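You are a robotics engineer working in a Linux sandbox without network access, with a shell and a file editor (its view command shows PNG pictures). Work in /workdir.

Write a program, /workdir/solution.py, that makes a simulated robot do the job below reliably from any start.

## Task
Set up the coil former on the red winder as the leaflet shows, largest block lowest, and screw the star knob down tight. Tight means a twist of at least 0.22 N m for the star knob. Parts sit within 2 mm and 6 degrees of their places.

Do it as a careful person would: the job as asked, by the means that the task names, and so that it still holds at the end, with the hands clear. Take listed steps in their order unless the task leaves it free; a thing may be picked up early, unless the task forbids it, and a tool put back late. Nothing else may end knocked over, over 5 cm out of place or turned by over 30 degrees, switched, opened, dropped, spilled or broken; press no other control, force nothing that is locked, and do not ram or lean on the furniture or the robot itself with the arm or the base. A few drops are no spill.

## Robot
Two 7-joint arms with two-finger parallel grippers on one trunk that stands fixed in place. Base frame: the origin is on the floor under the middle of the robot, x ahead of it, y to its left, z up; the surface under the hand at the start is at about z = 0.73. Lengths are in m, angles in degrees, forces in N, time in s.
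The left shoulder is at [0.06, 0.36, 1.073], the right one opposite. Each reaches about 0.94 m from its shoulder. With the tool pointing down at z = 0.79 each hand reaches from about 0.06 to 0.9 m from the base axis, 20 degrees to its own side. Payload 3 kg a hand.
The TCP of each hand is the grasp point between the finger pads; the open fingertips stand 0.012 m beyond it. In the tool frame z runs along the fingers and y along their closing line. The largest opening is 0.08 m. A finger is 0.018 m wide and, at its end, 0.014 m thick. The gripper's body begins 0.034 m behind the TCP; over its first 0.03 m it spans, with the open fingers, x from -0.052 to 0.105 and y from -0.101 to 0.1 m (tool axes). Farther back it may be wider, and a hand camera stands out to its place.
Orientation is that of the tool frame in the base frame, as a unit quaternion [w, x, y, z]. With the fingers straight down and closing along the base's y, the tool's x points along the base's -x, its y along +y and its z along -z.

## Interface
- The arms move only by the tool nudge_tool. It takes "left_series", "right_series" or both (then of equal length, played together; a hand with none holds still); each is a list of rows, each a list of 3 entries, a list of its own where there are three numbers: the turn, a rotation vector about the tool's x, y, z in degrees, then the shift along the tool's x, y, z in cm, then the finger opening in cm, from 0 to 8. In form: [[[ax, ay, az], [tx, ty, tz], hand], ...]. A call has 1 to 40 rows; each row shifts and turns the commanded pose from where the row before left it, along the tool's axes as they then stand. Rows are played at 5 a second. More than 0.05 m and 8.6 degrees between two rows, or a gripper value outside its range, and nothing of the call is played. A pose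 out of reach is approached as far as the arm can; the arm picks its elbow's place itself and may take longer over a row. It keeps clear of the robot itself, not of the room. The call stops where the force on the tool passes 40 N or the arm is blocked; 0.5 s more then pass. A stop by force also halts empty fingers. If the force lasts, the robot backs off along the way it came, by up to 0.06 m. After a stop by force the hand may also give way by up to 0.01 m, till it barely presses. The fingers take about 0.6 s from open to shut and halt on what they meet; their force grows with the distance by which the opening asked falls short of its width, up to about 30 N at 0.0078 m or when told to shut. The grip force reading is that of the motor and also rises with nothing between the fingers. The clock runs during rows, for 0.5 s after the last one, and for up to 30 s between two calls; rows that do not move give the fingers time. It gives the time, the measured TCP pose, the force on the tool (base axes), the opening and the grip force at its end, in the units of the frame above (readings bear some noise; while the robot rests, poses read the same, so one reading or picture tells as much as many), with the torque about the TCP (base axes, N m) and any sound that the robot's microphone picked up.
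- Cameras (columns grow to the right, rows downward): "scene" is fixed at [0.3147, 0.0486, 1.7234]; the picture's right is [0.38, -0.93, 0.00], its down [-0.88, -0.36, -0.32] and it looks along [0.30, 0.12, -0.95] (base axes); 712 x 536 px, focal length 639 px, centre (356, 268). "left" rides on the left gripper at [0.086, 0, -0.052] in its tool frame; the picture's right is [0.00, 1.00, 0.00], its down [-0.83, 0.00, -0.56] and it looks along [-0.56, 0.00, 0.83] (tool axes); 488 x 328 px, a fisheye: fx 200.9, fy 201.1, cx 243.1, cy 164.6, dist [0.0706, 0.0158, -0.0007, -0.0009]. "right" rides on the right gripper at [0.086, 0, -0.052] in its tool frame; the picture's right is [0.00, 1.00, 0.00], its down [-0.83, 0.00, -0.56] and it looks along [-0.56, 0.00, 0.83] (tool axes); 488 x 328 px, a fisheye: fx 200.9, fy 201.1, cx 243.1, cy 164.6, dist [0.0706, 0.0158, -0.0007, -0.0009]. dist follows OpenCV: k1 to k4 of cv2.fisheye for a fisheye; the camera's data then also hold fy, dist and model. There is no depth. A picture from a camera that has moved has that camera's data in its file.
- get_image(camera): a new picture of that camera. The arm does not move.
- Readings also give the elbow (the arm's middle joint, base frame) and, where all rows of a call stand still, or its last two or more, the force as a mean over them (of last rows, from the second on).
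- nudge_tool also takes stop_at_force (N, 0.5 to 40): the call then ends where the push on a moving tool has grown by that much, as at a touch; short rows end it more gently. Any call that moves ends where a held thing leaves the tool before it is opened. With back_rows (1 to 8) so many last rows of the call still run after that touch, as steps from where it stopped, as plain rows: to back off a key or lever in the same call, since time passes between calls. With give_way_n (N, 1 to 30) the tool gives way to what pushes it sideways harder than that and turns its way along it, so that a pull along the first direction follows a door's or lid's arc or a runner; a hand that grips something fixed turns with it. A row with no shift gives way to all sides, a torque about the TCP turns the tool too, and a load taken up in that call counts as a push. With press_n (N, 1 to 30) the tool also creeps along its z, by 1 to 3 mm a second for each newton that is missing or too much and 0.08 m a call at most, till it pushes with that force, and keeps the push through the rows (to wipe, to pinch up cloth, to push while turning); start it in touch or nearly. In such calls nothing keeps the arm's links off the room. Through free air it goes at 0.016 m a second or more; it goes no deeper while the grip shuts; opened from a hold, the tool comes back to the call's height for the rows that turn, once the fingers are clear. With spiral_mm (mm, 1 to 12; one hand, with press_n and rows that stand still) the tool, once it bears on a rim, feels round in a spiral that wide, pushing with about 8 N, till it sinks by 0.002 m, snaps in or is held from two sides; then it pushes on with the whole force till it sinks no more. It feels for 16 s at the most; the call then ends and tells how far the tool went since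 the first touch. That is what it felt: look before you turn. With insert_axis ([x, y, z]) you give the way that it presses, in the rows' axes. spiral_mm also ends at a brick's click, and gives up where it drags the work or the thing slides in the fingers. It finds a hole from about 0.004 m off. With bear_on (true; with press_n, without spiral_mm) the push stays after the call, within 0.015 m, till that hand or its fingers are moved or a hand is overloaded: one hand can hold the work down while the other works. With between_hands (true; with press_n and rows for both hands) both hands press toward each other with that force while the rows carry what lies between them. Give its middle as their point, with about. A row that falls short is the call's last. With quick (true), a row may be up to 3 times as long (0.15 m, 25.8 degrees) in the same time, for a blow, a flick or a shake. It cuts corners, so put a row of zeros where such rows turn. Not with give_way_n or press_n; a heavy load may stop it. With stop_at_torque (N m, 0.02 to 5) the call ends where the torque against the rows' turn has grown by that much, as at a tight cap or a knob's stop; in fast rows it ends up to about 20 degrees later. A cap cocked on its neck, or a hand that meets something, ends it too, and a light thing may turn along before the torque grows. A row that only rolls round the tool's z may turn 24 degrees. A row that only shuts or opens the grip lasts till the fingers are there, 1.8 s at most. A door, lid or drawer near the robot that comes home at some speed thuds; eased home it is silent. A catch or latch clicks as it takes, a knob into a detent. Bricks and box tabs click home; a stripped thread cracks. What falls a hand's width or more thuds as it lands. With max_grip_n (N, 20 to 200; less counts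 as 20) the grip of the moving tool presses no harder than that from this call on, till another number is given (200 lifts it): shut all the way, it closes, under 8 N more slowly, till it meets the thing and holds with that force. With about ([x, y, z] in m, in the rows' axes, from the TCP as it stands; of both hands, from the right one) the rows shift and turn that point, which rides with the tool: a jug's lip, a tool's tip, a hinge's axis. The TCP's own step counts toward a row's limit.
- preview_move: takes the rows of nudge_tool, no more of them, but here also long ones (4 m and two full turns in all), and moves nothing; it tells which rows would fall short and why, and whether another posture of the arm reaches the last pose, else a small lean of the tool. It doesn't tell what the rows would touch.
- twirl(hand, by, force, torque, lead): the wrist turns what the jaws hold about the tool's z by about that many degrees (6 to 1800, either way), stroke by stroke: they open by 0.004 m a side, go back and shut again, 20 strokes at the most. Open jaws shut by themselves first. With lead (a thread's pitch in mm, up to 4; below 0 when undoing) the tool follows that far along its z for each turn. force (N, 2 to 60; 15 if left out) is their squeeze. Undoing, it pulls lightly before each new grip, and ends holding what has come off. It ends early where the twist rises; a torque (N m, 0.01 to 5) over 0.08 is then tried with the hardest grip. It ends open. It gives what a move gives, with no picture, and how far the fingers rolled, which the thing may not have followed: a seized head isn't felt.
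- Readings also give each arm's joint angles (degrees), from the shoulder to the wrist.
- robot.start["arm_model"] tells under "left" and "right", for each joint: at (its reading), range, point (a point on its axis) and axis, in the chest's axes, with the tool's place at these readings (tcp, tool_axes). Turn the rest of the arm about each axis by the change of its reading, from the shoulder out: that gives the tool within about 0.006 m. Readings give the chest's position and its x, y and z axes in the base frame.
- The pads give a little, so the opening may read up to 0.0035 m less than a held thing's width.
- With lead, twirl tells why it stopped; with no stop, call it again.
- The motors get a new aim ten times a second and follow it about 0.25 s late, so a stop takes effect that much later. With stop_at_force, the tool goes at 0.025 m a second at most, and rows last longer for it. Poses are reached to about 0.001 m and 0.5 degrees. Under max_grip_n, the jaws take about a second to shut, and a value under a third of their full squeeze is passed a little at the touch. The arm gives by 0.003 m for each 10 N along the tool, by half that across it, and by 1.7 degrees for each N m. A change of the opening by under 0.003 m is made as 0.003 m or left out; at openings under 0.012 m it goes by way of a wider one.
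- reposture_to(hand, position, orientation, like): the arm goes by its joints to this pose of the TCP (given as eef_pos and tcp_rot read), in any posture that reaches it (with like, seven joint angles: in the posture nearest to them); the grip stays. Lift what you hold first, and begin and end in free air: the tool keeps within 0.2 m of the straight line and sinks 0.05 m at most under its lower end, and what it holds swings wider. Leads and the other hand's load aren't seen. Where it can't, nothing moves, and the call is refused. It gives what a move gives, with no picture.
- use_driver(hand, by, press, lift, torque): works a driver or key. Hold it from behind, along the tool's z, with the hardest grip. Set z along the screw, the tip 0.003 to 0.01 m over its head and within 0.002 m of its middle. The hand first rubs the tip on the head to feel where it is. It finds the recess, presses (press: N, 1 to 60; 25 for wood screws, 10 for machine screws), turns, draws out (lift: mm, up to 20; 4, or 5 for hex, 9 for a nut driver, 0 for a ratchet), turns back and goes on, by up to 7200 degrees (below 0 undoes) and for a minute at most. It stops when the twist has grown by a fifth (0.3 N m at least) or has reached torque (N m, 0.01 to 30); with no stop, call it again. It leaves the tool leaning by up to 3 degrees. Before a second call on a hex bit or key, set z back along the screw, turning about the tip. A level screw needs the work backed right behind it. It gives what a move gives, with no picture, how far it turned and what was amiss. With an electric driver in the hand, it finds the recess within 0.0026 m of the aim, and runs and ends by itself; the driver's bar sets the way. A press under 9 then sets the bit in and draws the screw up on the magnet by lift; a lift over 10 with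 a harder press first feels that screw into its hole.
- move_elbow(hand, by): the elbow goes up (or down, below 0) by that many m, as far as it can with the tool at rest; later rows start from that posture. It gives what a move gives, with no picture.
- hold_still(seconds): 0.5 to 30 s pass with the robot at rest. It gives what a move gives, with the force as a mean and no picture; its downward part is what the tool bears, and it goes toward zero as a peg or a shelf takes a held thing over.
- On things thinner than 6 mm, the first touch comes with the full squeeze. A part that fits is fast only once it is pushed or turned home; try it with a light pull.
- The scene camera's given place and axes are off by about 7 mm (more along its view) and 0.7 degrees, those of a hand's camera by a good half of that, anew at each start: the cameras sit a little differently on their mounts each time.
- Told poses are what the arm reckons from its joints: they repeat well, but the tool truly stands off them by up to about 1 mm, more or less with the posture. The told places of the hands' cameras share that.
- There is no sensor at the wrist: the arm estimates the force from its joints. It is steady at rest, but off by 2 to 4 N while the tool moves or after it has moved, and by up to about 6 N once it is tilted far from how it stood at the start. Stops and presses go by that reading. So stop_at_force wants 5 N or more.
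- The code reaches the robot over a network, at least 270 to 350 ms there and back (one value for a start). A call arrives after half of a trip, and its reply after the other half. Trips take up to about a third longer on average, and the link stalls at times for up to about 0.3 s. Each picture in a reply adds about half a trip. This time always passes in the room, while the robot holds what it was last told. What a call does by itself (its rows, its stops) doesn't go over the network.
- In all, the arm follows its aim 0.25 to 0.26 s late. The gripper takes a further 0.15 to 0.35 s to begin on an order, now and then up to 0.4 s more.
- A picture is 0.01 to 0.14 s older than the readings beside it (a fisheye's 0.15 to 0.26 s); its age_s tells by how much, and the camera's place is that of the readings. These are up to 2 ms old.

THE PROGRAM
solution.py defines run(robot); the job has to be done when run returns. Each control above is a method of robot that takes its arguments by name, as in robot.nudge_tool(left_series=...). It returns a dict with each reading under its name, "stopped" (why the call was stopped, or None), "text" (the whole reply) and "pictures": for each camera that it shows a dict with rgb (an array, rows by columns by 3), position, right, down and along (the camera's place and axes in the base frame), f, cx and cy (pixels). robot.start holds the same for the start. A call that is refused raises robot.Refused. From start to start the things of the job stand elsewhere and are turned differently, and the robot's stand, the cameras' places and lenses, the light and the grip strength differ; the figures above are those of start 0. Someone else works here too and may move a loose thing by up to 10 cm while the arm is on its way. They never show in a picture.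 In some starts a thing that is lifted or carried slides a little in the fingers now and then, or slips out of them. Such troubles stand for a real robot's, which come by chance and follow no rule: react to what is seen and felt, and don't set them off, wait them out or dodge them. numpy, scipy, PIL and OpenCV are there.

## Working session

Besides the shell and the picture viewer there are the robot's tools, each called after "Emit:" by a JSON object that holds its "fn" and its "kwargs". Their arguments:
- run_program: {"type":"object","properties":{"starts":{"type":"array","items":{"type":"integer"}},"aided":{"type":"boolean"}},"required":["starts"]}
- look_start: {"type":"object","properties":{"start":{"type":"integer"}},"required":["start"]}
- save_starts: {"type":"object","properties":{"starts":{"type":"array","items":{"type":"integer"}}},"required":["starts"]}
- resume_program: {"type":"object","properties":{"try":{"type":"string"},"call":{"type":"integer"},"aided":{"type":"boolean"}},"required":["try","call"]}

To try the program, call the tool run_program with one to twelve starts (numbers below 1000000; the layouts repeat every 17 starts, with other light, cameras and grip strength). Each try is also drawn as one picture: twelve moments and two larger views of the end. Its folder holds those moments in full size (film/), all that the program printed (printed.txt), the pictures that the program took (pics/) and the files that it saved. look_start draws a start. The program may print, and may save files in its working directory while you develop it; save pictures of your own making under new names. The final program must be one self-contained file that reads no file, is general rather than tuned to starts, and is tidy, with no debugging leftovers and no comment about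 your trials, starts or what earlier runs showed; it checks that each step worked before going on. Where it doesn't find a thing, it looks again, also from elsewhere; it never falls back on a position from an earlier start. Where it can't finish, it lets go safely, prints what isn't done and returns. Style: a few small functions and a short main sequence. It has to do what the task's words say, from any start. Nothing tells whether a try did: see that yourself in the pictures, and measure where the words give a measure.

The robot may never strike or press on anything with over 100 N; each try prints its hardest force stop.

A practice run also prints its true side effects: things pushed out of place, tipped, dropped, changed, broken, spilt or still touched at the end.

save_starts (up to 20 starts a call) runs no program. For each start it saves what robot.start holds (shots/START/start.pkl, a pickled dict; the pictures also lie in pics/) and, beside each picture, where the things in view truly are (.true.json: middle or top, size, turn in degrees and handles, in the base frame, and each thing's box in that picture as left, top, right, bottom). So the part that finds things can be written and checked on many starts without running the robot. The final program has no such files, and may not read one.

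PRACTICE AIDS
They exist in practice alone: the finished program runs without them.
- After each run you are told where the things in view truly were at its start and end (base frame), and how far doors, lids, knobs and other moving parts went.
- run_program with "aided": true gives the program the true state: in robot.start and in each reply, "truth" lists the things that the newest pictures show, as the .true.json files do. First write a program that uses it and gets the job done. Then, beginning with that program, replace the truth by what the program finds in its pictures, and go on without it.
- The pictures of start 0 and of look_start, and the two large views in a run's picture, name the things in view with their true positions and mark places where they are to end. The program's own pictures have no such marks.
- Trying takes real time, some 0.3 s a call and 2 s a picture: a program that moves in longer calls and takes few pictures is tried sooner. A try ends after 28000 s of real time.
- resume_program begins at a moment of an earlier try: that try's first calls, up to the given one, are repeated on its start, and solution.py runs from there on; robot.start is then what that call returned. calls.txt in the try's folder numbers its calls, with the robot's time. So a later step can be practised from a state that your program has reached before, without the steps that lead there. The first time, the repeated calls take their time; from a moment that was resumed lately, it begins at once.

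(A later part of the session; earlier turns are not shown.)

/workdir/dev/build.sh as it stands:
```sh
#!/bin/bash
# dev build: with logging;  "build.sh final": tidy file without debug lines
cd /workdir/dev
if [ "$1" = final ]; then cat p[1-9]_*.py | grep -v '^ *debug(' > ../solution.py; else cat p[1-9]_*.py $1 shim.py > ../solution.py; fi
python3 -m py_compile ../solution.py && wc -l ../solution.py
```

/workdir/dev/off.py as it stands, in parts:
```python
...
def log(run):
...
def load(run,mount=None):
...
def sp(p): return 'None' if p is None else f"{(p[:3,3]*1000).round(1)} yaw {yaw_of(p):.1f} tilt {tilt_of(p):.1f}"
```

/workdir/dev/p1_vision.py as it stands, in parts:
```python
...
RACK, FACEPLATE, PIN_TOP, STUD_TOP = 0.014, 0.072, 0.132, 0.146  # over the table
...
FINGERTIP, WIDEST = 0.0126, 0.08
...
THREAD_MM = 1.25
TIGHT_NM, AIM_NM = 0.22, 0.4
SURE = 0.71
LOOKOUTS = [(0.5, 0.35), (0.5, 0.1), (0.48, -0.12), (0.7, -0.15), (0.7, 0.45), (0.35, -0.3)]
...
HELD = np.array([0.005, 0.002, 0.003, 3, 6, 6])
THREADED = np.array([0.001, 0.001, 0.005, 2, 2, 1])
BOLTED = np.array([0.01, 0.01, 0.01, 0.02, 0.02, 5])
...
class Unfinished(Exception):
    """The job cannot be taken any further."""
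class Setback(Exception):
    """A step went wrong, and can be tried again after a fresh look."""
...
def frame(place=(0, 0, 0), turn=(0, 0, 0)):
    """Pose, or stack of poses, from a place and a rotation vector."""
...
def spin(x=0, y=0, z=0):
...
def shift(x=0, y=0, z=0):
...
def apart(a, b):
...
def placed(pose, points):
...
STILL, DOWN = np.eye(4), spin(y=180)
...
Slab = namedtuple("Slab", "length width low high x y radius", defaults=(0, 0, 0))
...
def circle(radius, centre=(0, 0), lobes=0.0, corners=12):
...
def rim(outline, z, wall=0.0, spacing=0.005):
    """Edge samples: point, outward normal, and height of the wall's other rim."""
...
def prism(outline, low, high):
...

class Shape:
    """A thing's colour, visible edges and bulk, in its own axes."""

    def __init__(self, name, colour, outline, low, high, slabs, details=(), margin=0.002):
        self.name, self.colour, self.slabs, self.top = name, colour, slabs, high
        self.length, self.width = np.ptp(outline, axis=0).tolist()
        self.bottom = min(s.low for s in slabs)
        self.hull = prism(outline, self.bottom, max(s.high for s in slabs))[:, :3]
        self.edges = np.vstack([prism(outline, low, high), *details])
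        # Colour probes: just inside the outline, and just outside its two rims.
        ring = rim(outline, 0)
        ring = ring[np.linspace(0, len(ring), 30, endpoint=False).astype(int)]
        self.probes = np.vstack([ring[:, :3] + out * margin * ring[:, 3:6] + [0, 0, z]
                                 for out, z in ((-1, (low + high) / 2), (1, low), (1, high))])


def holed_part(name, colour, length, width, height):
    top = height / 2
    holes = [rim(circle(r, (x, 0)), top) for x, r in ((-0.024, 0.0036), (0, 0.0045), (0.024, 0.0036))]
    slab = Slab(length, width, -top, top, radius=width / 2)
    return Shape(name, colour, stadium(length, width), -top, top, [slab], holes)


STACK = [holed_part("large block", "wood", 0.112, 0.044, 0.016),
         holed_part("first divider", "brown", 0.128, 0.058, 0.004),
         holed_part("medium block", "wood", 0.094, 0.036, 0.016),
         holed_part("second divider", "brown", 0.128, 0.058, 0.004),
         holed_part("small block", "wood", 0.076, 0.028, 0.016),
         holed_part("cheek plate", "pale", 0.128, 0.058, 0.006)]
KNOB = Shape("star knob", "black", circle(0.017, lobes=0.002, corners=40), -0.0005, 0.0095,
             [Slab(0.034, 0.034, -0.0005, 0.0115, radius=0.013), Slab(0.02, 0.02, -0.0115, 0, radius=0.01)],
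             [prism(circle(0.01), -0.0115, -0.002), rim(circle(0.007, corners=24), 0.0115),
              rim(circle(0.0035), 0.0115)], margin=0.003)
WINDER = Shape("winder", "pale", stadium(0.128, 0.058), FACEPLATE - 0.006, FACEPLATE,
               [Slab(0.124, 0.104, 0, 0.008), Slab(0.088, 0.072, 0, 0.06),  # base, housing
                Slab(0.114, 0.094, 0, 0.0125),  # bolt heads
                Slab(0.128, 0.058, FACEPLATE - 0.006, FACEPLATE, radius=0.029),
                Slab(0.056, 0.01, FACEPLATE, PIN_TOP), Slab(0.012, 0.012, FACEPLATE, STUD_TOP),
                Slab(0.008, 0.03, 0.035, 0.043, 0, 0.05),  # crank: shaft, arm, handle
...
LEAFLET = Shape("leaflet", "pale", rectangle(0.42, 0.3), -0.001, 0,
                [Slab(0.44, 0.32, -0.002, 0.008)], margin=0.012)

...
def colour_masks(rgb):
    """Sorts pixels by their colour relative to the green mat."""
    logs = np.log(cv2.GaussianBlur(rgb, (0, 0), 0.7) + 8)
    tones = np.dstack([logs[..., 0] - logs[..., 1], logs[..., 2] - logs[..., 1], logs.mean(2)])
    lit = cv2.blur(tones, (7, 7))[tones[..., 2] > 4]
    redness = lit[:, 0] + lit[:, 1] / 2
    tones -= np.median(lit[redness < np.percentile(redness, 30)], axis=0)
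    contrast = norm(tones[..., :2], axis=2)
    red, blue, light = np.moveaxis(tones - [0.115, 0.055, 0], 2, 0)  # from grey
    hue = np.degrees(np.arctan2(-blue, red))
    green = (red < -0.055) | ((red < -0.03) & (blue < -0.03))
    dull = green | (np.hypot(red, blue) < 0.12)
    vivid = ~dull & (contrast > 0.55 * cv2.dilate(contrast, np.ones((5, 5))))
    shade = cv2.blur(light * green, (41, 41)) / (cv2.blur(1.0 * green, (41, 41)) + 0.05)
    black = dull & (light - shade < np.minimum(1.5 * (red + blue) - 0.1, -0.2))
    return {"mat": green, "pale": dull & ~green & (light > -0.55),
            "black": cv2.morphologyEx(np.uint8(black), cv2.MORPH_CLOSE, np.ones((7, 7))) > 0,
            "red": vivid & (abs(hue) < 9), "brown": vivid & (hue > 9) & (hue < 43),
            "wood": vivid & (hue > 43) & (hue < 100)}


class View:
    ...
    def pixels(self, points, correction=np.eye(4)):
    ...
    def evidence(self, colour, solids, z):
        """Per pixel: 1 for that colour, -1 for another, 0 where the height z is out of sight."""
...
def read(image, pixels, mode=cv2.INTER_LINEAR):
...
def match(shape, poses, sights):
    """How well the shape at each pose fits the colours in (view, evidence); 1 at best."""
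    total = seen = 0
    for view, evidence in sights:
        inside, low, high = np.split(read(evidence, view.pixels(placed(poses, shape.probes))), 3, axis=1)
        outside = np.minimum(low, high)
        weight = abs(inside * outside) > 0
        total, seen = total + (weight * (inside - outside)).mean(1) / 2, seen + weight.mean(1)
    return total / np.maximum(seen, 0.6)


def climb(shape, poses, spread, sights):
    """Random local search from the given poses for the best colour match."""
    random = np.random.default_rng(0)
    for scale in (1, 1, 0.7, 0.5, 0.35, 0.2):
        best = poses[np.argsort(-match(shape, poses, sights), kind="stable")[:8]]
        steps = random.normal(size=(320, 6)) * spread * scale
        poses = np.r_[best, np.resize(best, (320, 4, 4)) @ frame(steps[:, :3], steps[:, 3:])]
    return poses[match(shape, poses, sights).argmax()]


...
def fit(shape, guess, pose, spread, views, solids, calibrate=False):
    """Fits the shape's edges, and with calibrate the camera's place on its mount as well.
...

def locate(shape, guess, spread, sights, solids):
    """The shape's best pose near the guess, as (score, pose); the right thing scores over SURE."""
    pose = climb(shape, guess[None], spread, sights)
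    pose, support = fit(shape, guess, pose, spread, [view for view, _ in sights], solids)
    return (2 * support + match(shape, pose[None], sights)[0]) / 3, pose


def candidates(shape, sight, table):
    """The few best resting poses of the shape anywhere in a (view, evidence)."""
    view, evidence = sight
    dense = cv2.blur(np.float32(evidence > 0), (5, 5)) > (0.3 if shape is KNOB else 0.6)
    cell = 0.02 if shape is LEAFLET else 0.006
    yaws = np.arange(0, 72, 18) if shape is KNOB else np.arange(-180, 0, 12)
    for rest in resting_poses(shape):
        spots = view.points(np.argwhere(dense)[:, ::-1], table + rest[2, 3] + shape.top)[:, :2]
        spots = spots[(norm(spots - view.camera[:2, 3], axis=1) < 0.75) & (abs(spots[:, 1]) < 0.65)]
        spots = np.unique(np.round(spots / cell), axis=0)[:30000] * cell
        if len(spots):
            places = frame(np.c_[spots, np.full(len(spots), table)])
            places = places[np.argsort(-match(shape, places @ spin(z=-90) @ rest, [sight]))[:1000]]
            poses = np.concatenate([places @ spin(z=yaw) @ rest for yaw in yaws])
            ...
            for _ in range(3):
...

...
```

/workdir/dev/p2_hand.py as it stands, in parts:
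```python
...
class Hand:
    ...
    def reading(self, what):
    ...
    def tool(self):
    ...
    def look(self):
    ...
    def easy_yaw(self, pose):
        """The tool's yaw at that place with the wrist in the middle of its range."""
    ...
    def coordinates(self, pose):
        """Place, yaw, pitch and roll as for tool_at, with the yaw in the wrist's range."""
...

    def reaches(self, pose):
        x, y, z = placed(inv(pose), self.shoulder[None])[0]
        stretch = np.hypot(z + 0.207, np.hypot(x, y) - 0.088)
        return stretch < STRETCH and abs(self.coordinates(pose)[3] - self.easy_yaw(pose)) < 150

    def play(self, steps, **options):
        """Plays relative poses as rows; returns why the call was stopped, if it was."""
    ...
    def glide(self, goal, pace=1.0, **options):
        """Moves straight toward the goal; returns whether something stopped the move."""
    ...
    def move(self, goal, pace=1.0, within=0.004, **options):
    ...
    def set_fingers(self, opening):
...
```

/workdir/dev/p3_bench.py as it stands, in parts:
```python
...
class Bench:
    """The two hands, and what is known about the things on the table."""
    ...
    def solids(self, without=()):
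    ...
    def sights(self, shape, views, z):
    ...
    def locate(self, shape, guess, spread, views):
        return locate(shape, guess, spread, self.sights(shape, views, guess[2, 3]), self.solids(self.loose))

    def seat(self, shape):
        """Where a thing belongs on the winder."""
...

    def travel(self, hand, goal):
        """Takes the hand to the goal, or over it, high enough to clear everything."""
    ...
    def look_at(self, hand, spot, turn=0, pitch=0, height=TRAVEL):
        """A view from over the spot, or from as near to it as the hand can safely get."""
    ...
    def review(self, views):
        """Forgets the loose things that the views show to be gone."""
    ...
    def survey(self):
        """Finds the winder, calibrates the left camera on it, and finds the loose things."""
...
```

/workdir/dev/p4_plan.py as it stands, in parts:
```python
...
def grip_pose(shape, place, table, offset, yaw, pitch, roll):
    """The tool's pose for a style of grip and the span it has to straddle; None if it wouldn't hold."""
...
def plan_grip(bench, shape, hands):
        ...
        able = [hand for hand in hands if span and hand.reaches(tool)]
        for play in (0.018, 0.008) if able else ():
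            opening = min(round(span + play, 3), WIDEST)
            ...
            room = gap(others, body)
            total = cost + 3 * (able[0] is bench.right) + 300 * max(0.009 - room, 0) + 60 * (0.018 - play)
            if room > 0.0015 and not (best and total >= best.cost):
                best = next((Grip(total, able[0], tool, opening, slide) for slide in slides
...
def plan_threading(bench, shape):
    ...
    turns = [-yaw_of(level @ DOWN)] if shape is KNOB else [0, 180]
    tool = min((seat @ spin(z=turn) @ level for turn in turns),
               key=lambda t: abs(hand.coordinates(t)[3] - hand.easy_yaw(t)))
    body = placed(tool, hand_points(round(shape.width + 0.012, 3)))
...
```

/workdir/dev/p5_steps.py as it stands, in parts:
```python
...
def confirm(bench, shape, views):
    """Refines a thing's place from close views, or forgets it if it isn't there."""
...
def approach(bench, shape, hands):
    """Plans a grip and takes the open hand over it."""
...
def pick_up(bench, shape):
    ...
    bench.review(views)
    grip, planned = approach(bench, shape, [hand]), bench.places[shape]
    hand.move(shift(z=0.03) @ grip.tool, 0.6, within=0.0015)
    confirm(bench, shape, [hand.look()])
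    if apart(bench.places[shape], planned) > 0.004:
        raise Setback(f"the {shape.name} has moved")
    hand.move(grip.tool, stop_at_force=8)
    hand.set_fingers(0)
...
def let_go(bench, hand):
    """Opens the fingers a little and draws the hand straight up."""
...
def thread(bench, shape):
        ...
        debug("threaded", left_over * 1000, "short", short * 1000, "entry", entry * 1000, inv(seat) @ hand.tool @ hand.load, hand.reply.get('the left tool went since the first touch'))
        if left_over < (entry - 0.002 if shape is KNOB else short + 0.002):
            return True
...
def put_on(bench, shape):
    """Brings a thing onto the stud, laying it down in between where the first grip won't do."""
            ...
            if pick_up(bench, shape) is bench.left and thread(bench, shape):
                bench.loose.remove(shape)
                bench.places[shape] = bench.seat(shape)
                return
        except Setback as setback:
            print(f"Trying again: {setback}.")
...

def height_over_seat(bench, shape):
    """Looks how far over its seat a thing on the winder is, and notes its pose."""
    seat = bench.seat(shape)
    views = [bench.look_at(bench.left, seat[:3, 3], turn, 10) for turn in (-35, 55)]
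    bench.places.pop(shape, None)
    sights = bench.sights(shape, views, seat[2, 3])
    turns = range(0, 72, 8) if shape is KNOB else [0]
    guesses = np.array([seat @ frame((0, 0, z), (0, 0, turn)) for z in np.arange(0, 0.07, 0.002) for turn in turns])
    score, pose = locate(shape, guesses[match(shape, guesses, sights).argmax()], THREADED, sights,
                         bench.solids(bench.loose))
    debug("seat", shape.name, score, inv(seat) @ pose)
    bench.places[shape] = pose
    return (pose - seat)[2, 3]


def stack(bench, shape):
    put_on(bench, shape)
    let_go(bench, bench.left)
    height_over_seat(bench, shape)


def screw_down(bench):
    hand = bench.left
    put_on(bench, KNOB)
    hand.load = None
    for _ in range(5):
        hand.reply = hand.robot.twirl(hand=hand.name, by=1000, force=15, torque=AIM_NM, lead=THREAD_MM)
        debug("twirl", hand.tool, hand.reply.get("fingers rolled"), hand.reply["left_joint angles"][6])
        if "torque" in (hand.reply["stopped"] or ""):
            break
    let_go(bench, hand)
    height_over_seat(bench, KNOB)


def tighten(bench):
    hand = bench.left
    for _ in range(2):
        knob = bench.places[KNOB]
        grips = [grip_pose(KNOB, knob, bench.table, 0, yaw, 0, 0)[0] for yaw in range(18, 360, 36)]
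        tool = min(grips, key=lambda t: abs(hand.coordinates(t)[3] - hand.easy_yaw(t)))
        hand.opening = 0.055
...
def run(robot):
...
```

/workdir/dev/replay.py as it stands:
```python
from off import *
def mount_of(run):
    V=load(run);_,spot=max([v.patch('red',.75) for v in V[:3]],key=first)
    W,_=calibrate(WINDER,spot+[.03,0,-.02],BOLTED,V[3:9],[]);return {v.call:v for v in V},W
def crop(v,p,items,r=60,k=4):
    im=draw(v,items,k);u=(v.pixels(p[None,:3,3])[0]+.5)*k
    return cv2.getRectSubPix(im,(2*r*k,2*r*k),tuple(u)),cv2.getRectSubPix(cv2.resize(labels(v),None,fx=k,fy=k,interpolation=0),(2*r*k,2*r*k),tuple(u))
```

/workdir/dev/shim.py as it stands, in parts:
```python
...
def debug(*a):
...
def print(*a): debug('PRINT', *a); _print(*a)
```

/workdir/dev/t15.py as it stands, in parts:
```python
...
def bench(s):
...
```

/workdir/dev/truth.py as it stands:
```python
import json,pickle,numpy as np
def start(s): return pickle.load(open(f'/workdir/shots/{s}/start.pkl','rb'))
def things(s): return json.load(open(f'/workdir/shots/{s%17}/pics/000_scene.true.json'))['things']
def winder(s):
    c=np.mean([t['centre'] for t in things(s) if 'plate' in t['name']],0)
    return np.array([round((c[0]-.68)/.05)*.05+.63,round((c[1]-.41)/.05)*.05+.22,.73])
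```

View /workdir/dev/m1.png

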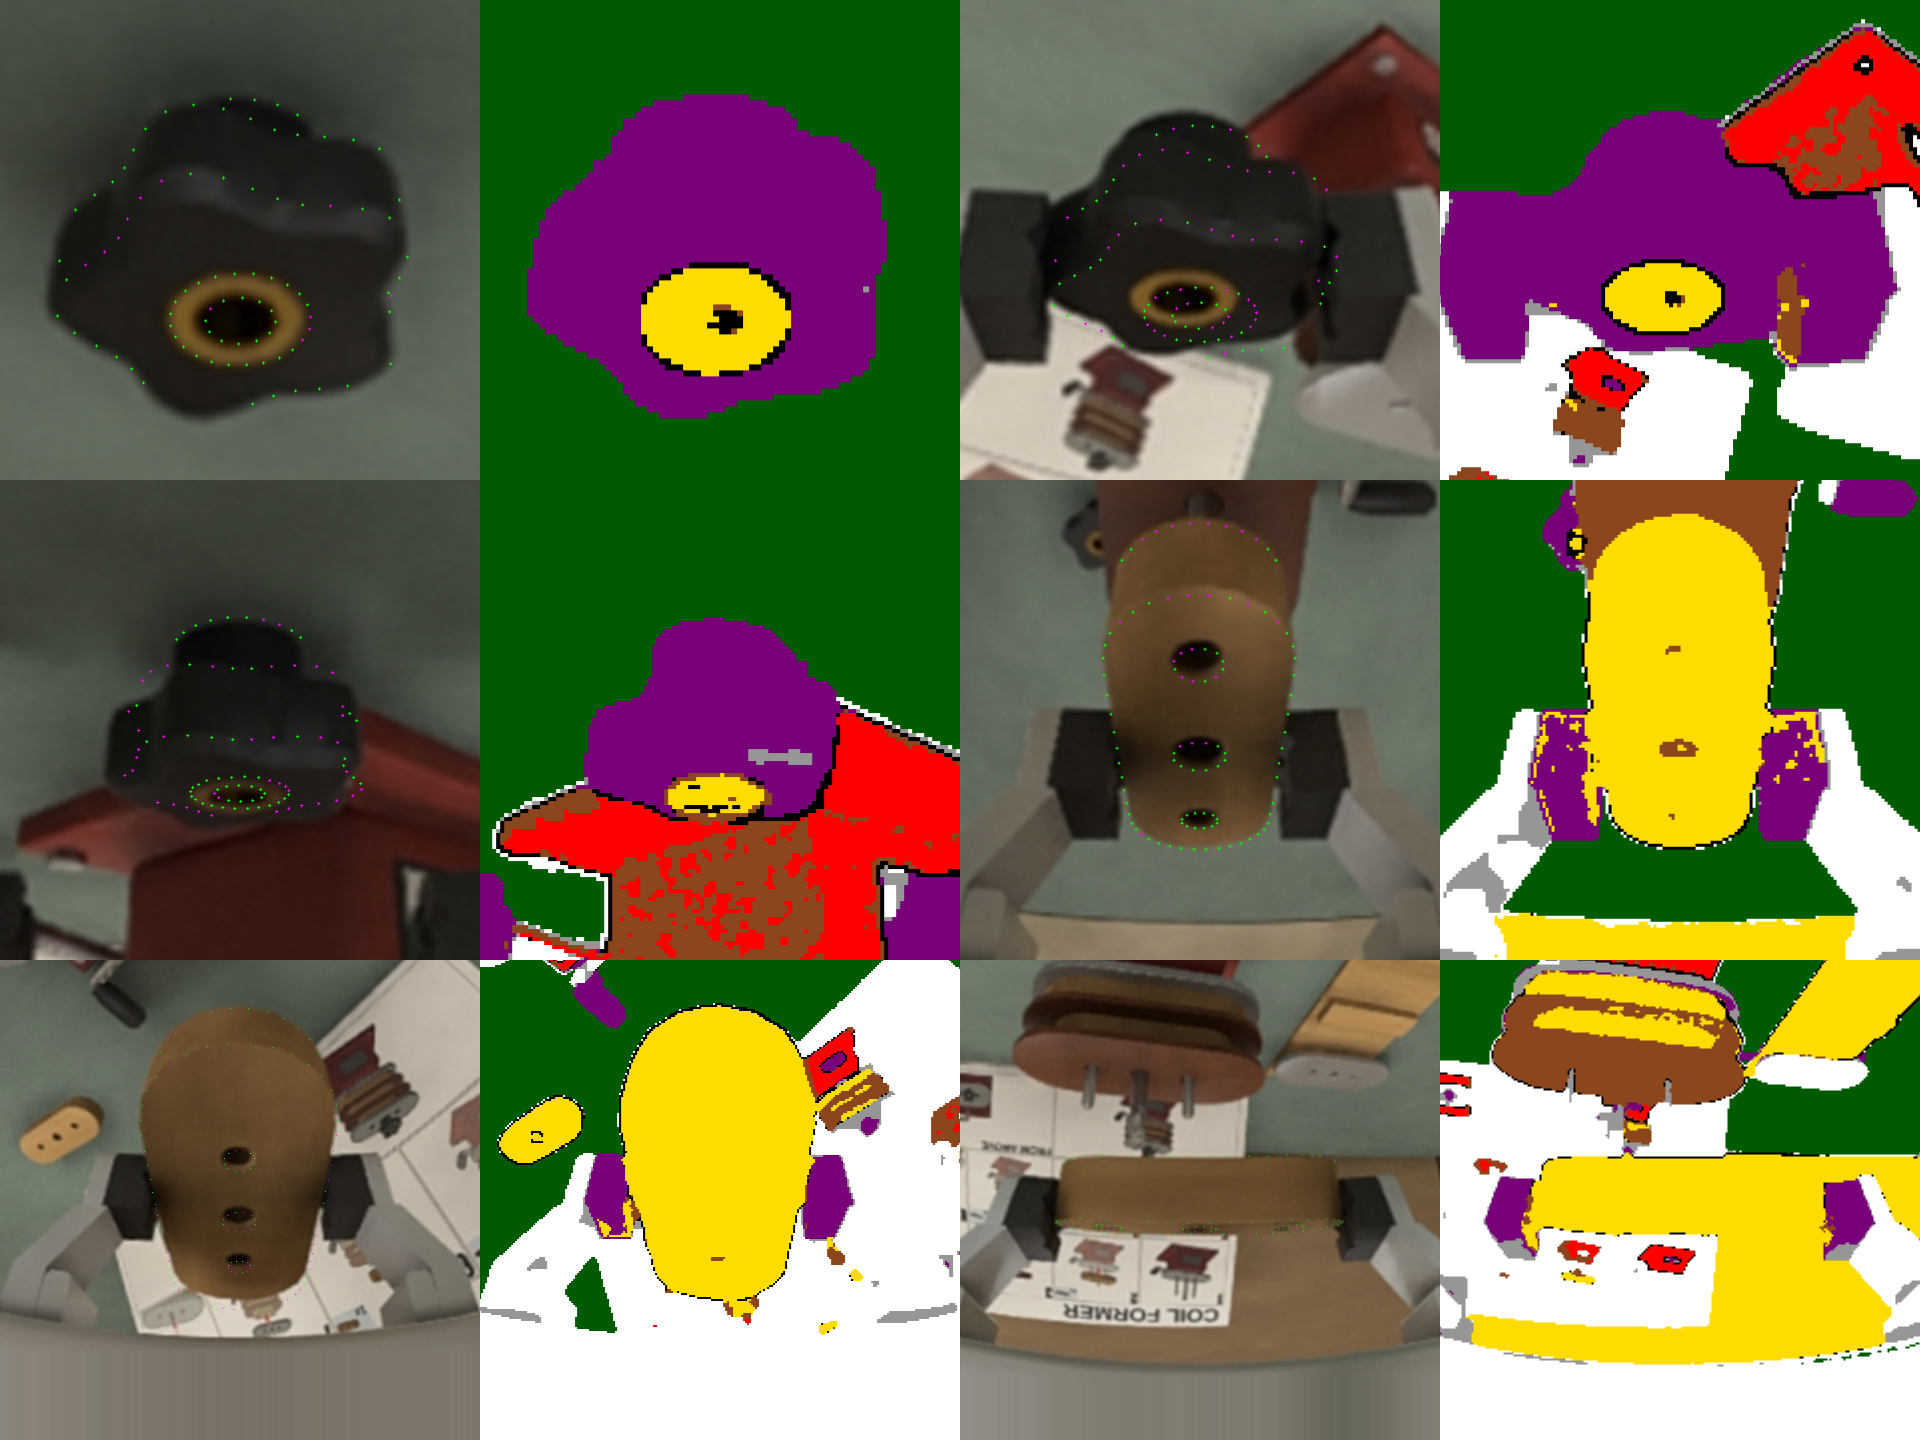

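```bash
cd /workdir/dev; cat >> replay.py <<'E'
class Diverged(BaseException): pass
class Fake:
    class Refused(Exception): pass
    def __init__(s,run): s.L=log(run);s.start=s.L[0][2];s.n=0
    def __getattr__(s,name):
        def call(**kw):
            s.n+=1
            if s.n>=len(s.L) or s.L[s.n][0]!=name: raise Diverged(s.n)
            return s.L[s.n][2]
        return call
E
cat > t18.py <<'E'
from replay import *
import off
off.debug=lambda *a:None
C=[];old=Bench.locate
def loc(b,sh,g,spread,views):
    r=old(b,sh,g,spread,views)
    C.append((run_,F.n,sh.name,g,spread,len(views),views[0].mount.copy(),[([tuple(s) for s in a],p) for a,p in b.solids(b.loose)],r));return r
Bench.locate=loc
for run_ in ['014_start35','014_start36','014_start42']:
    F=Fake(run_)
    try: run(F)
    except Diverged as e: print('div',e)
pickle.dump(C,open('cases.pkl','wb'));print(len(C))
E
python3 t18.py | grep -v "^Trying"; cd ..; grep -h "calib\|grip right\|threaded\|seat" runs/014_start36/debug.txt runs/014_start42/debug.txt | cut -c1-120;  grep -A14 "grip left 4" runs/014_start42/debug.txt | cut -c1-120 | head -20
```

```text
Not done: the star knob could not be put on.
Not done: the star knob could not be put on.
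Not done: the star knob could not be put on.
218
19 grip right 3 [0.781 -0.114 0.749 81.3 -0 -0] 0.062 [0 0 0]
32 calibrated 0.843 (782.1 -113.4 737.1 y-98.9 t0.2) (0.2 4.9 4.8 y-0.1 t0.9)
34 grip right 3 [0.782 -0.113 0.749 81 -0 -0] 0.062 [0 0 0]
67 threaded 24.4 short 24 entry 74 (-0.4 0.1 24.4 y0.0 t0.2) None
74 seat large block 0.858 (-0.3 0.2 -0.5 y-0.0 t2.0)
89 threaded 19.6 short 19 entry 58 (-0.6 0.6 19.6 y0.2 t0.2) None
96 seat first divider 0.834 (-0.7 0.1 0.1 y-0.1 t1.0)
96 grip right 5.57 [0.763 -0.014 0.749 91.8 -16 0] 0.057 [-0.014 -0.054 0]
99 grip right 6.06 [0.763 -0.013 0.749 91.4 -16 0] 0.057 [-0.014 -0.054 0]
133 threaded 0.226 short 0 entry 54 (-0.7 -0.0 0.2 y0.8 t0.4) [-0.0008, 0.0004, -0.0006]
141 seat medium block 0.81 (-0.1 -0.1 -0.4 y0.2 t1.5)
156 threaded 0.347 short 0 entry 38 (-1.5 0.8 0.3 y-1.5 t0.7) [-0.0003, 0.0005, -0.0001]
164 seat second divider 0.802 (-0.8 -0.1 0.0 y-1.0 t1.0)
179 threaded 14.3 short 0 entry 34 (-0.3 -0.0 14.3 y-0.3 t2.5) [-0.0005, 0.0007, -0.0096]
184 threaded 2.51 short 0 entry 34 (-0.0 0.0 2.5 y-1.1 t3.7) [-0.0003, 0.0008, -0.0221]
189 threaded -0.206 short 0 entry 34 (-0.4 0.2 -0.2 y0.5 t0.2) [-0.0001, -0.0001, -0.0005]
197 seat small block 0.805 (-0.0 0.0 -0.2 y0.9 t1.2)
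212 threaded -0.0822 short 0 entry 18 (-1.1 0.4 -0.1 y1.0 t0.5) [0.0001, 0.0006, -0.0001]
220 seat cheek plate 0.855 (-0.5 0.2 -0.4 y-0.2 t1.1)
34 threaded 23.2 short 23 entry 74 (-0.7 0.7 23.2 y0.3 t0.1) None
41 seat large block 0.867 (-0.7 0.1 0.2 y0.1 t1.4)
56 threaded 18.6 short 19 entry 58 (-0.4 0.5 18.6 y-0.2 t0.3) None
63 seat first divider 0.85 (-0.6 -0.1 0.2 y0.4 t0.7)
78 threaded 2.69 short 2 entry 54 (0.3 0.6 2.7 y0.1 t0.2) None
85 seat medium block 0.847 (-0.5 -0.1 0.4 y0.4 t1.4)
100 threaded 0.312 short 0 entry 38 (0.3 0.1 0.3 y-0.1 t0.8) [-0.0007, -0.0002, -0.0001]
108 seat second divider 0.798 (-0.3 -0.0 0.1 y-0.3 t1.0)
142 threaded 3.37 short 0 entry 34 (0.0 0.0 3.4 y0.2 t4.2) [-0.0006, 0.001, -0.0196]
147 threaded 1.94 short 0 entry 34 (-0.1 0.6 1.9 y-1.5 t1.4) [-0.0001, 0.0002, -0.0089]
154 seat small block 0.822 (0.4 -0.1 -0.2 y-0.1 t1.0)
169 threaded 1.5 short 0 entry 18 (-0.2 0.7 1.5 y-0.7 t0.9) [-0.0007, -0.0001, -0.0001]
176 seat cheek plate 0.87 (-0.2 0.0 -0.1 y-0.8 t1.1)
154 grip left 4.62 [0.877 0.464 0.754 -114 24 -4] 0.08 [0 0 0]
156 confirm cheek plate 0.958 (876.6 468.3 746.1 y-89.1 t0.2)
156 grip left 4.62 [0.875 0.463 0.754 -114 24 -4] 0.08 [0 0 0]
159 confirm cheek plate 0.912 (877.2 469.0 746.4 y-89.1 t0.3)
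165 load 0.818 (-2.2 -0.3 -10.4 y1.9 t24.8) was (-1.9 -0.6 -10.7 y28.5 t24.6) 0.0578
167 load 0.845 (-1.9 0.1 -11.1 y0.4 t25.3) was (-2.2 -0.3 -10.4 y1.9 t24.8) 0.0578
169    t=380.4 nudge_tool: stopped in row 5 (left hand): it sank and bears again, or is held from two sides; the command
169 threaded 1.5 short 0 entry 18 (-0.2 0.7 1.5 y-0.7 t0.9) [-0.0007, -0.0001, -0.0001]
176 seat cheek plate 0.87 (-0.2 0.0 -0.1 y-0.8 t1.1)
176 grip left 0 [0.569 0.231 0.75 49.1 -0 -0] 0.053 [0 0 0]
178 confirm star knob 0.928 (568.6 232.5 740.7 y32.6 t0.0)
178 grip left 0 [0.57 0.232 0.75 50.6 -0 -0] 0.053 [0 0 0]
181 confirm star knob 0.691 (568.5 232.4 740.7 y32.1 t0.0)
187 load 0.574 (-0.0 1.1 -8.8 y-17.5 t1.5) was (0.3 0.9 -9.6 y-18.1 t0.1) 0.035
187 PRINT Trying again: the star knob is not properly in the hand.
195 grip left 0 [0.511 0.17 0.75 50.1 -0 -0] 0.053 [0 0 0]
197 confirm star knob 0.939 (510.8 170.1 740.4 y32.6 t0.0)
```

```bash
cd /workdir/dev; python3 - <<'E'
s=open('p1_vision.py').read()
a=s.index('def climb(');b=s.index('Edges = ')
s=s[:a]+'''def climb(shape, guesses, spread, sights):
    """Random local search, from the best of the guesses, for the best colour match."""
    guess = guesses[match(shape, guesses, sights).argmax()]
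    random, best = np.random.default_rng(0), np.zeros((1, 6))
    for scale in (1, 1, 0.7, 0.5, 0.35, 0.2, 0.1):
        trials = np.r_[best, np.resize(best, (320, 6)) + random.normal(size=(320, 6)) * scale]
        poses = guess @ frame(*np.hsplit(trials * spread, 2))
        order = np.argsort(0.003 * (trials ** 2).sum(1) - match(shape, poses, sights))
        best = trials[order[:8]]
    return poses[order[0]]


'''+s[b:]
a=s.index('def locate(');b=s.index('def candidates(')
s=s[:a]+'''def locate(shape, guess, spread, sights, solids, tries=1):
    """The shape's best pose near the guess, as (score, pose); the right thing scores over SURE."""
    random, fits = np.random.default_rng(0), []
    start = climb(shape, guess[None], spread, sights)
    for _ in range(tries):
        pose, support = fit(shape, guess, start, spread, [view for view, _ in sights], solids)
        fits.append(((2 * support + match(shape, pose[None], sights)[0]) / 3, pose))
        start = climb(shape, max(fits, key=first)[1][None] @ frame(*np.split(random.normal(0, spread / 3), 2)),
                      spread / 3, sights)
    return max(fits, key=first)


'''+s[b:]
s=s.replace('''    black = dull & (light - shade < np.minimum(1.5 * (red + blue) - 0.1, -0.2))
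''','').replace('cv2.morphologyEx(np.uint8(black), cv2.MORPH_CLOSE, np.ones((7, 7))) > 0,','dull & (light - shade < np.minimum(1.5 * (red + blue) - 0.1, -0.2)),')
a=s.index('class Shape:');b=s.index('def holed_part')
s=s[:a]+'''def colour_probes(outline, low, high, margin, count=30):
    """Points just inside an outline and, to go with each, points just outside its two rims."""
    ring = rim(outline, 0)
    ring = ring[np.linspace(0, len(ring), count, endpoint=False).astype(int)]
    return [ring[:, :3] + out * margin * ring[:, 3:6] + [0, 0, z]
            for out, z in ((-1, low), (-1, high), (1, low), (1, high))]


class Shape:
    """A thing's colour, visible edges and bulk, in its own axes."""

    def __init__(self, name, colour, outline, low, high, slabs, details=(), probes=None):
        self.name, self.colour, self.slabs, self.top = name, colour, slabs, high
        self.length, self.width = np.ptp(outline, axis=0).tolist()
        self.bottom = min(s.low for s in slabs)
        self.hull = prism(outline, self.bottom, max(s.high for s in slabs))[:, :3]
        self.edges = np.vstack([prism(outline, low, high), *details])
        self.probes = np.vstack(probes or colour_probes(outline, low, high, max(0.002, self.width / 30)))


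def knob_probes():
    """The knob is black between its brass bush and its outline."""
    bush, black = (rim(circle(radius, corners=30), 0.0115)[:, :3] for radius in (0.0054, 0.0115))
    *_, low, high = colour_probes(circle(0.017, lobes=0.002, corners=30), -0.0115, 0.0105, 0.0025)
    low[::3] = high[::3] = bush[::3]
    return [black, black, low, high]


'''+s[b:]
s=s.replace("rim(circle(0.0035), 0.0115)], margin=0.003)","rim(circle(0.004, corners=16), 0.0115)], knob_probes())").replace(", margin=0.012)",")")
a=s.index('        inside, low, high = ');b=s.index('        weight = abs(inside')
s=s[:a]+'''        values = read(evidence, view.pixels(placed(poses, shape.probes))).reshape(len(poses), 2, 2, -1)
        inside, outside = values.min(2).swapaxes(0, 1)
'''+s[b:]
open('p1_vision.py','w').write(s)
s=open('p3_bench.py').read()
s=s.replace("guess[2, 3]), self.solids(self.loose))","guess[2, 3]), self.solids(self.loose), 6)")
open('p3_bench.py','w').write(s)
E
cat > t19.py <<'E'
from replay import *
N={k.name:k for k in [KNOB,*STACK]};VV={};R={}
for run_,n,name,g,spread,k,m,sol,(s0,p0) in pickle.load(open('cases.pkl','rb')):
    if run_ not in VV: VV={run_:load(run_)}
    V=[v for v in VV[run_] if v.call<=n][-k:];sh=N[name];sol=[([Slab(*s) for s in a],p) for a,p in sol]
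    for v in V: v.mount=m
    si=[(v,v.evidence(sh.colour,sol,g[2,3])) for v in V]
    s,p=locate(sh,g,spread,si,sol,6)
    kind='held' if spread[2]==.003 else 'seat' if k==2 else 'top' if V[0].tool[2,3]>.9 else 'hover'
    key=(kind,sh.colour);R.setdefault(key,{})
    R[key][run_,n]=max(R[key].get((run_,n),(0,)),(s,s0,match(sh,p[None],si)[0],match(sh,g[None],si)[0],inv(V[0].tool@DOWN)@p),key=first)
for k in sorted(R):
    a=np.array([r[:4] for r in R[k].values()]);print(k,len(a),'new',np.sort(a[:,0])[:5],round(np.median(a[:,0]),2),'colour',np.sort(a[:,2])[:3],'at guess',np.sort(a[:,3])[:4])
for k,r in R['held','black'].items(): print(k,round(r[0],2),sp(r[4]))
E
python3 t19.py
```

```text
('held', 'black') 15 new [0.68 0.69 0.7  0.7  0.7 ] 0.72 colour [0.9  0.91 0.91] at guess [0.27 0.33 0.51 0.88]
('held', 'brown') 12 new [0.8  0.8  0.8  0.81 0.81] 0.82 colour [0.85 0.87 0.9 ] at guess [0.58 0.84 0.87 0.87]
('held', 'pale') 6 new [0.76 0.76 0.77 0.79 0.84] 0.78 colour [0.71 0.78 0.9 ] at guess [0.05 0.61 0.75 0.76]
('held', 'wood') 28 new [0.61 0.74 0.76 0.78 0.78] 0.82 colour [0.53 0.66 0.66] at guess [0.35 0.42 0.42 0.48]
('hover', 'black') 24 new [0.19 0.28 0.67 0.69 0.69] 0.78 colour [0.04 0.17 0.68] at guess [0.   0.   0.69 0.7 ]
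('hover', 'brown') 6 new [0.86 0.86 0.87 0.87 0.88] 0.87 colour [1. 1. 1.] at guess [0.99 1.   1.   1.  ]
('hover', 'pale') 3 new [0.86 0.88 0.91] 0.88 colour [0.98 1.   1.  ] at guess [0.97 1.   1.  ]
('hover', 'wood') 15 new [0.74 0.74 0.78 0.84 0.85] 0.88 colour [0.89 0.91 0.97] at guess [0.79 0.89 0.93 0.97]
('top', 'black') 24 new [0.84 0.86 0.86 0.87 0.87] 0.94 colour [0.85 0.87 0.91] at guess [0.91 0.92 0.93 0.93]
('top', 'brown') 6 new [0.85 0.86 0.88 0.89 0.89] 0.88 colour [0.99 0.99 0.99] at guess [0.99 0.99 0.99 1.  ]
('top', 'pale') 3 new [0.94 0.95 0.96] 0.95 colour [0.97 0.98 1.  ] at guess [0.59 0.6  0.9 ]
('top', 'wood') 15 new [0.84 0.86 0.88 0.88 0.89] 0.9 colour [0.8  0.91 0.91] at guess [0.05 0.35 0.42 0.44]
('014_start35', 261) 0.72 [  0.7  -0.1 -10. ] yaw -18.9 tilt 0.2
('014_start35', 280) 0.75 [  0.5  -0.4 -12. ] yaw -18.3 tilt 0.1
('014_start35', 299) 0.75 [-0.5 -0.3 -9.9] yaw -18.1 tilt 0.8
('014_start35', 318) 0.76 [ 0.4 -0.  -9.1] yaw -17.5 tilt 0.9
('014_start36', 277) 0.7 [ 0.6 -0.1 -9.9] yaw -18.7 tilt 1.0
('014_start36', 296) 0.74 [  0.    0.1 -10.1] yaw -19.6 tilt 1.2
('014_start36', 328) 0.74 [  1.1   0.  -10.3] yaw -19.2 tilt 1.0
('014_start42', 187) 0.73 [ 0.3  1.  -9.1] yaw -17.4 tilt 1.7
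('014_start42', 206) 0.7 [-0.3  0.8 -8.7] yaw -18.3 tilt 0.3
('014_start42', 225) 0.73 [ -0.2   0.8 -12.4] yaw -18.1 tilt 1.6
('014_start42', 244) 0.71 [ -0.2   0.6 -12. ] yaw -18.1 tilt 0.2
('014_start42', 263) 0.7 [-0.6  0.6 -8.6] yaw -18.1 tilt 0.7
('014_start42', 282) 0.69 [-0.2  0.6 -9.3] yaw -18.3 tilt 1.3
('014_start42', 301) 0.68 [ 0.4  1.  -9. ] yaw -18.3 tilt 1.3
('014_start42', 320) 0.71 [-0.3  0.8 -9.5] yaw -17.4 tilt 0.3
```

```bash
cd /workdir/dev; python3 - <<'E'
s=open('p5_steps.py').read()
s=s.replace('''    grip, planned = approach(bench, shape, [hand]), bench.places[shape]
''','''    grip = approach(bench, shape, [hand])
''').replace('''    confirm(bench, shape, [hand.look()])
    if apart(bench.places[shape], planned) > 0.004:
        raise Setback(f"the {shape.name} has moved")
''','''    bench.review([hand.look()])
    if shape not in bench.places:
        raise Setback(f"the {shape.name} has been moved")
''')
s=s.replace("if left_over < (entry - 0.002 if shape is KNOB else short + 0.002):","if entry - left_over > 0.002 + (0 if shape is KNOB else STUD_TOP - PIN_TOP):")
open('p5_steps.py','w').write(s)
E
cat > mkresume.py <<'E'
"""mkresume.py run k [code]: dev override that restores the bench with k parts stacked"""
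from replay import *
F=Fake(sys.argv[1]);k=int(sys.argv[2]);b=Bench(F);V=load(sys.argv[1],b.left.mount);it=iter(V);b.look_at=lambda *a,**k:next(it);b.survey()
open('resume.py','w').write(f'''

def _restore(self):
    N = {{s.name: s for s in [WINDER, LEAFLET, KNOB, *STACK]}}
    self.left.mount[:] = {b.left.mount.tolist()}; self.left.calibrated = True; self.table = {float(b.table)}
    self.places = {{N[n]: np.array(p) for n, p in { {s.name:p.tolist() for s,p in b.places.items()} }.items()}}
    for s in STACK[:{k}]: self.loose.remove(s); self.places[s] = self.seat(s)
    self.overviews = [self.look_at(self.left, LOOKOUTS[1], 55, 15, 0.27)]
Bench.survey = _restore
_stack = stack
def stack(bench, shape):
    if shape in bench.loose: _stack(bench, shape)
''')
E
python3 mkresume.py 014_start42 6; ./build.sh resume.py; sed -n 172,178p ../runs/014_start42/calls.txt | cut -c1-150
```

```text
991 ../solution.py
172 385.2 s nudge_tool
173 386.8 s nudge_tool
174 387.1 s get_image
175 390.5 s nudge_tool
176 390.8 s get_image
177 393.6 s nudge_tool
178 394.0 s get_image
```

Emit:
{"fn": "resume_program", "kwargs": {"try": "014_start42", "call": 175}}

```text
start 42: the program ran to its end; ended at 700 s after 61 calls; force stops 0; side effects: none; picture: runs/015_start42/film.png
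truly, at the start (base frame, m): large former block middle [0.586, 0.342, 0.738], turned 33.0 degrees; divider plate middle [0.69, 0.46, 0.746], turned -90.0 degrees; medium former block middle [0.648, -0.013, 0.738], turned 15.0 degrees; divider plate middle [0.78, 0.453, 0.746], turned -86.0 degrees; small former block middle [0.673, 0.111, 0.738], turned -142.0 degrees; cheek plate middle [0.877, 0.468, 0.747], turned -89.0 degrees; star knob middle [0.568, 0.232, 0.741], turned -166.0 degrees
truly, at the end (base frame, m): large former block middle [0.73, 0.27, 0.81], turned 90.0 degrees; divider plate middle [0.73, 0.27, 0.82], turned -90.0 degrees; medium former block middle [0.73, 0.27, 0.83], turned 90.0 degrees; divider plate middle [0.73, 0.27, 0.84], turned -90.0 degrees; small former block middle [0.73, 0.27, 0.85], turned -90.0 degrees; cheek plate middle [0.73, 0.27, 0.861], turned -91.0 degrees; star knob middle [0.73, 0.27, 0.875], turned -11.0 degrees
calls 61 real 382 cpu 4
```

```bash
cd /workdir; cat runs/015*/debug.txt | cut -c1-150
```

```text
8 grip left 0 [0.57 0.232 0.75 52 -0 -0] 0.053 [0 0 0]
10 confirm star knob 0.956 (568.4 232.0 740.7 y32.4 t0.0)
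10 grip left 0 [0.569 0.231 0.75 50.4 0 -0] 0.053 [0 0 0]
19 load 0.734 (0.9 0.7 -8.6 y-18.2 t2.3) was (0.8 1.0 -8.9 y-17.8 t0.3) 0.035
21 load 0.728 (0.6 0.5 -8.6 y-17.5 t0.9) was (0.9 0.7 -8.6 y-18.2 t2.3) 0.035
23 threaded 7.61 short 0 entry 12 (0.2 0.6 7.6 y-19.5 t0.7) [0.0, 0.0, -0.0003]
24 twirl (729.6 270.8 887.9 y-11.1 t179.7) 1e+03 -168
25 twirl (729.5 270.9 884.3 y-41.0 t179.4) 930 -196
26    t=631.1 twirl: the twist at the wrist rose to the torque asked for 
26 twirl (729.9 270.6 883.0 y98.4 t179.4) 260 -67.8
33 seat star knob 0.665 (-0.1 -0.1 0.3 y64.9 t1.6)
35 open [0.02, 0.19, -0.01]
36 shut [0.11, -0.12, -0.15] 0.0356
37 turned [0.17, -0.16, 0.25] 0.036
38 turned [0.08, -0.21, 0.49] 0.036
39 turned [-0.4, 0.62, 0.47] 0.036
40 turned [-0.04, 0.2, 0.49] 0.0363
41 open [-0.1, 0.27, 0.0]
46 seat star knob 0.653 (-0.1 0.0 0.1 y48.3 t1.6)
48 open [-0.04, 0.03, -0.11]
49 shut [0.13, -0.37, 0.0] 0.0363
50 turned [-0.01, 0.03, 0.45] 0.0363
51 turned [0.04, 0.05, 0.42] 0.0363
52 turned [0.37, -0.31, 0.18] 0.036
53 turned [-0.04, 0.46, -0.11] 0.0353
54 open [0.14, 0.14, -0.04]
59 seat star knob 0.658 (-0.5 -0.3 0.1 y40.0 t2.5)
61 PRINT calls 61 real 382 cpu 4
```

```bash
cd /workdir/dev; python3 - <<'E'
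s=open('p5_steps.py').read()
a=s.index('def height_over_seat')
s=s[:a]+'''def height_over_seat(bench, shape):
    """Looks how far over its seat a thing on the stud is; None if it isn't there."""
    seat = bench.seat(shape)
    views = [bench.look_at(bench.left, seat[:3, 3], turn, 10) for turn in (-35, 55)]
    bench.loose.append(shape)
    del bench.places[shape]
    turns = range(0, 72, 6) if shape is KNOB else [0]
    guesses = np.array([seat @ frame((0, 0, z), (0, 0, turn)) for z in np.arange(0, 0.07, 0.001) for turn in turns])
    guess = guesses[match(shape, guesses, bench.sights(shape, views, seat[2, 3])).argmax()]
    score, pose = bench.locate(shape, guess, THREADED, views)
    debug("seat", shape.name, score, inv(seat) @ pose)
    if score < SURE - 0.1:
        return None
    bench.fix(shape, pose)
    return (pose - seat)[2, 3]


def tamp(bench, shape):
    """Presses lightly with the fingertips on both ends of a part that hangs on the pins."""
    hand, seat = bench.left, bench.seat(shape)
    hand.opening = 0.014
    for end in (0.032, -0.032):
        tool = seat @ shift(end, 0, shape.top + FINGERTIP) @ DOWN
        bench.travel(hand, tool)
        hand.glide(tool, 0.05, stop_at_force=6)


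def stack(bench, shape):
    """Puts a part on the winder and makes sure that it lies on the one before."""
    for _ in range(4):
        if shape in bench.loose:
            put_on(bench, shape)
            let_go(bench, bench.left)
        else:
            tamp(bench, shape)
        height = height_over_seat(bench, shape)
        if height is not None and abs(height) < 0.002:
            return
    raise Unfinished(f"the {shape.name} doesn't sit in its place")


def run_down(bench):
    """Spins the knob down its thread until the twist rises."""
    hand = bench.left
    for _ in range(4):
        hand.reply = hand.robot.twirl(hand=hand.name, by=900, force=15, torque=AIM_NM, lead=THREAD_MM)
        debug("twirl", hand.tool, hand.reply.get("fingers rolled"), hand.reply["left_joint angles"][6])
        if hand.reply["stopped"]:
            break
    let_go(bench, hand)


def grip_knob(bench):
    hand = bench.left
    grips = [grip_pose(KNOB, bench.places[KNOB], bench.table, 0, yaw, 0, 0) for yaw in range(18, 360, 36)]
    tool, span = min(grips, key=lambda grip: abs(hand.wrist_turn(grip[0])))
    hand.opening = span + 0.02
    bench.travel(hand, tool)
    hand.move(tool, stop_at_force=8)
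    hand.set_fingers(0)


def snug(bench):
    """Turns the gripped knob on in small steps; returns the twist that it took."""
    hand, twists = bench.left, []
    while len(twists) < 3 or (len(twists) < 6 and min(twists[-2:]) < AIM_NM + 0.1):
        hand.play([spin(z=1)] * 3 + [STILL] * 3)
        twists.append(hand.reading("moment")[2])
        debug("snug", twists[-1], hand.reading("width"), hand.reading("gripper_force"))
    hand.set_fingers(hand.reading("width") + 0.02)
    return sorted(twists)[-2] - max(hand.reading("moment")[2], 0)


def screw_tight(bench):
    """Screws the knob down until it is seen to sit and felt to be tight."""
    twist = 0
    for _ in range(6):
        if KNOB in bench.loose:
            put_on(bench, KNOB)
            run_down(bench)
        height = height_over_seat(bench, KNOB)
        if height is not None and height < 0.002 and twist > TIGHT_NM + 0.08:
            break
        if height is not None:
            grip_knob(bench)
            twist = max(twist, snug(bench))
            debug("twist", twist)
            if twist < TIGHT_NM / 2:
                run_down(bench)
    if height is None or height > 0.002 or twist < TIGHT_NM:
        raise Unfinished("the star knob is not screwed down tight")
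    print(f"The star knob is tight at about {twist:.2f} N m.")


def withdraw(bench):
    for hand in bench.hands:
        with suppress(Setback, hand.robot.Refused):
            if hand.opening == 0:
                let_go(bench, hand)
            bench.travel(hand, hand.parked)


def run(robot):
    bench = Bench(robot)
    try:
        bench.survey()
        for shape in STACK:
            stack(bench, shape)
        screw_tight(bench)
    except (Unfinished, Setback, robot.Refused) as trouble:
        missing = [shape.name for shape in (*STACK, KNOB) if shape in bench.loose]
        print(f"Not done: {trouble}. Not on the winder: {', '.join(missing) or 'nothing'}.")
    withdraw(bench)
'''
s=s.replace('''                bench.loose.remove(shape)
                bench.places[shape] = bench.seat(shape)
                return
''','''                bench.fix(shape, bench.seat(shape))
                return
''')
open('p5_steps.py','w').write(s)
s=open('p3_bench.py').read()
s=s.replace('''    def travel(''','''    def fix(self, shape, pose):
        self.loose.remove(shape)
        self.places[shape] = pose

    def travel(''')
open('p3_bench.py','w').write(s)
s=open('p2_hand.py').read()
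s=s.replace('''    def reaches(''','''    def wrist_turn(self, pose):
        return self.coordinates(pose)[3] - self.easy_yaw(pose)

    def reaches(''').replace("abs(self.coordinates(pose)[3] - self.easy_yaw(pose)) < 150","abs(self.wrist_turn(pose)) < 150")
open('p2_hand.py','w').write(s)
s=open('p4_plan.py').read()
s=s.replace('''for turn in turns),
               key=lambda t: abs(hand.coordinates(t)[3] - hand.easy_yaw(t)))''','''for turn in turns), key=lambda t: abs(hand.wrist_turn(t)))''')
s=s.replace('''            total = cost + 3 * (able[0] is bench.right) + 300 * max(0.009 - room, 0) + 60 * (0.018 - play)
''','''            total = (cost + 2 * (able[0] is bench.right) + abs(able[0].wrist_turn(tool)) / 400
                     + 300 * max(0.009 - room, 0) + 0.01 / play - 0.5)
''').replace("for play in (0.018, 0.008) if able","for play in (0.02, 0.01, 0.005) if able")
open('p4_plan.py','w').write(s)
s=open('p1_vision.py').read()
s=s.replace("THREADED = np.array([0.001, 0.001, 0.005, 2, 2, 1])","THREADED = np.array([0.001, 0.001, 0.003, 1.5, 1.5, 6])")
open('p1_vision.py','w').write(s)
E
python3 - <<'E'
from off import *
L=log('015_start42')
print({k for n,kw,r in L for k in r if not k.startswith(('left','right'))})
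for i in (26,52): print(L[i][2]['text'][:330].replace('\n','|'),'...',L[i][2]['text'][-120:].replace('\n','|'))
E
./build.sh
```

```text
{'strokes', 'chest axes', 'pictures', 'text', 'stopped', 'chest position', 'arm_model', 'time', 'the left tool went since the first touch', 'taken', 'fingers rolled'}
time: 631.1|left_eef_pos: [0.7299, 0.2706, 0.883]|left_tcp_rot: [0.001, 0.653, 0.757, -0.005]|left_contact_force: [0.6, -0.3, -1.7]|left_mean force: [0.62, -0.2, -1.65]|left_moment: [0.1, 0.01, -0.11]|left_width: 0.0545|left_gripper_force: 0.0|left_joint angles: [-5.3, 35.7, 14.7, 97.1, -10.6, 48.7, -67.8]|left_elbow: [0.3098, 0 ... .0, 0.0], [0.0, 0.0, 1.0]]|fingers rolled: 260.0|strokes: 5|stopped: the twist at the wrist rose to the torque asked for
time: 682.4|left_eef_pos: [0.73, 0.2709, 0.8843]|left_tcp_rot: [-0.002, 0.603, 0.797, 0.001]|left_contact_force: [-2.8, -4.5, -1.2]|left_mean force: [-3.14, -4.26, -0.71]|left_moment: [0.37, -0.31, 0.18]|left_width: 0.036|left_gripper_force: 39.1|left_joint angles: [-3.9, 35.4, 13.3, 97.0, -10.6, 48.9, -60.2]|left_elbow: [0.3091 ... |chest position: [-0.0001, -0.0001, 1.073]|chest axes: [[1.0, 0.0, 0.0001], [0.0, 1.0, 0.0001], [-0.0001, -0.0001, 1.0]]
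1032 ../solution.py
```

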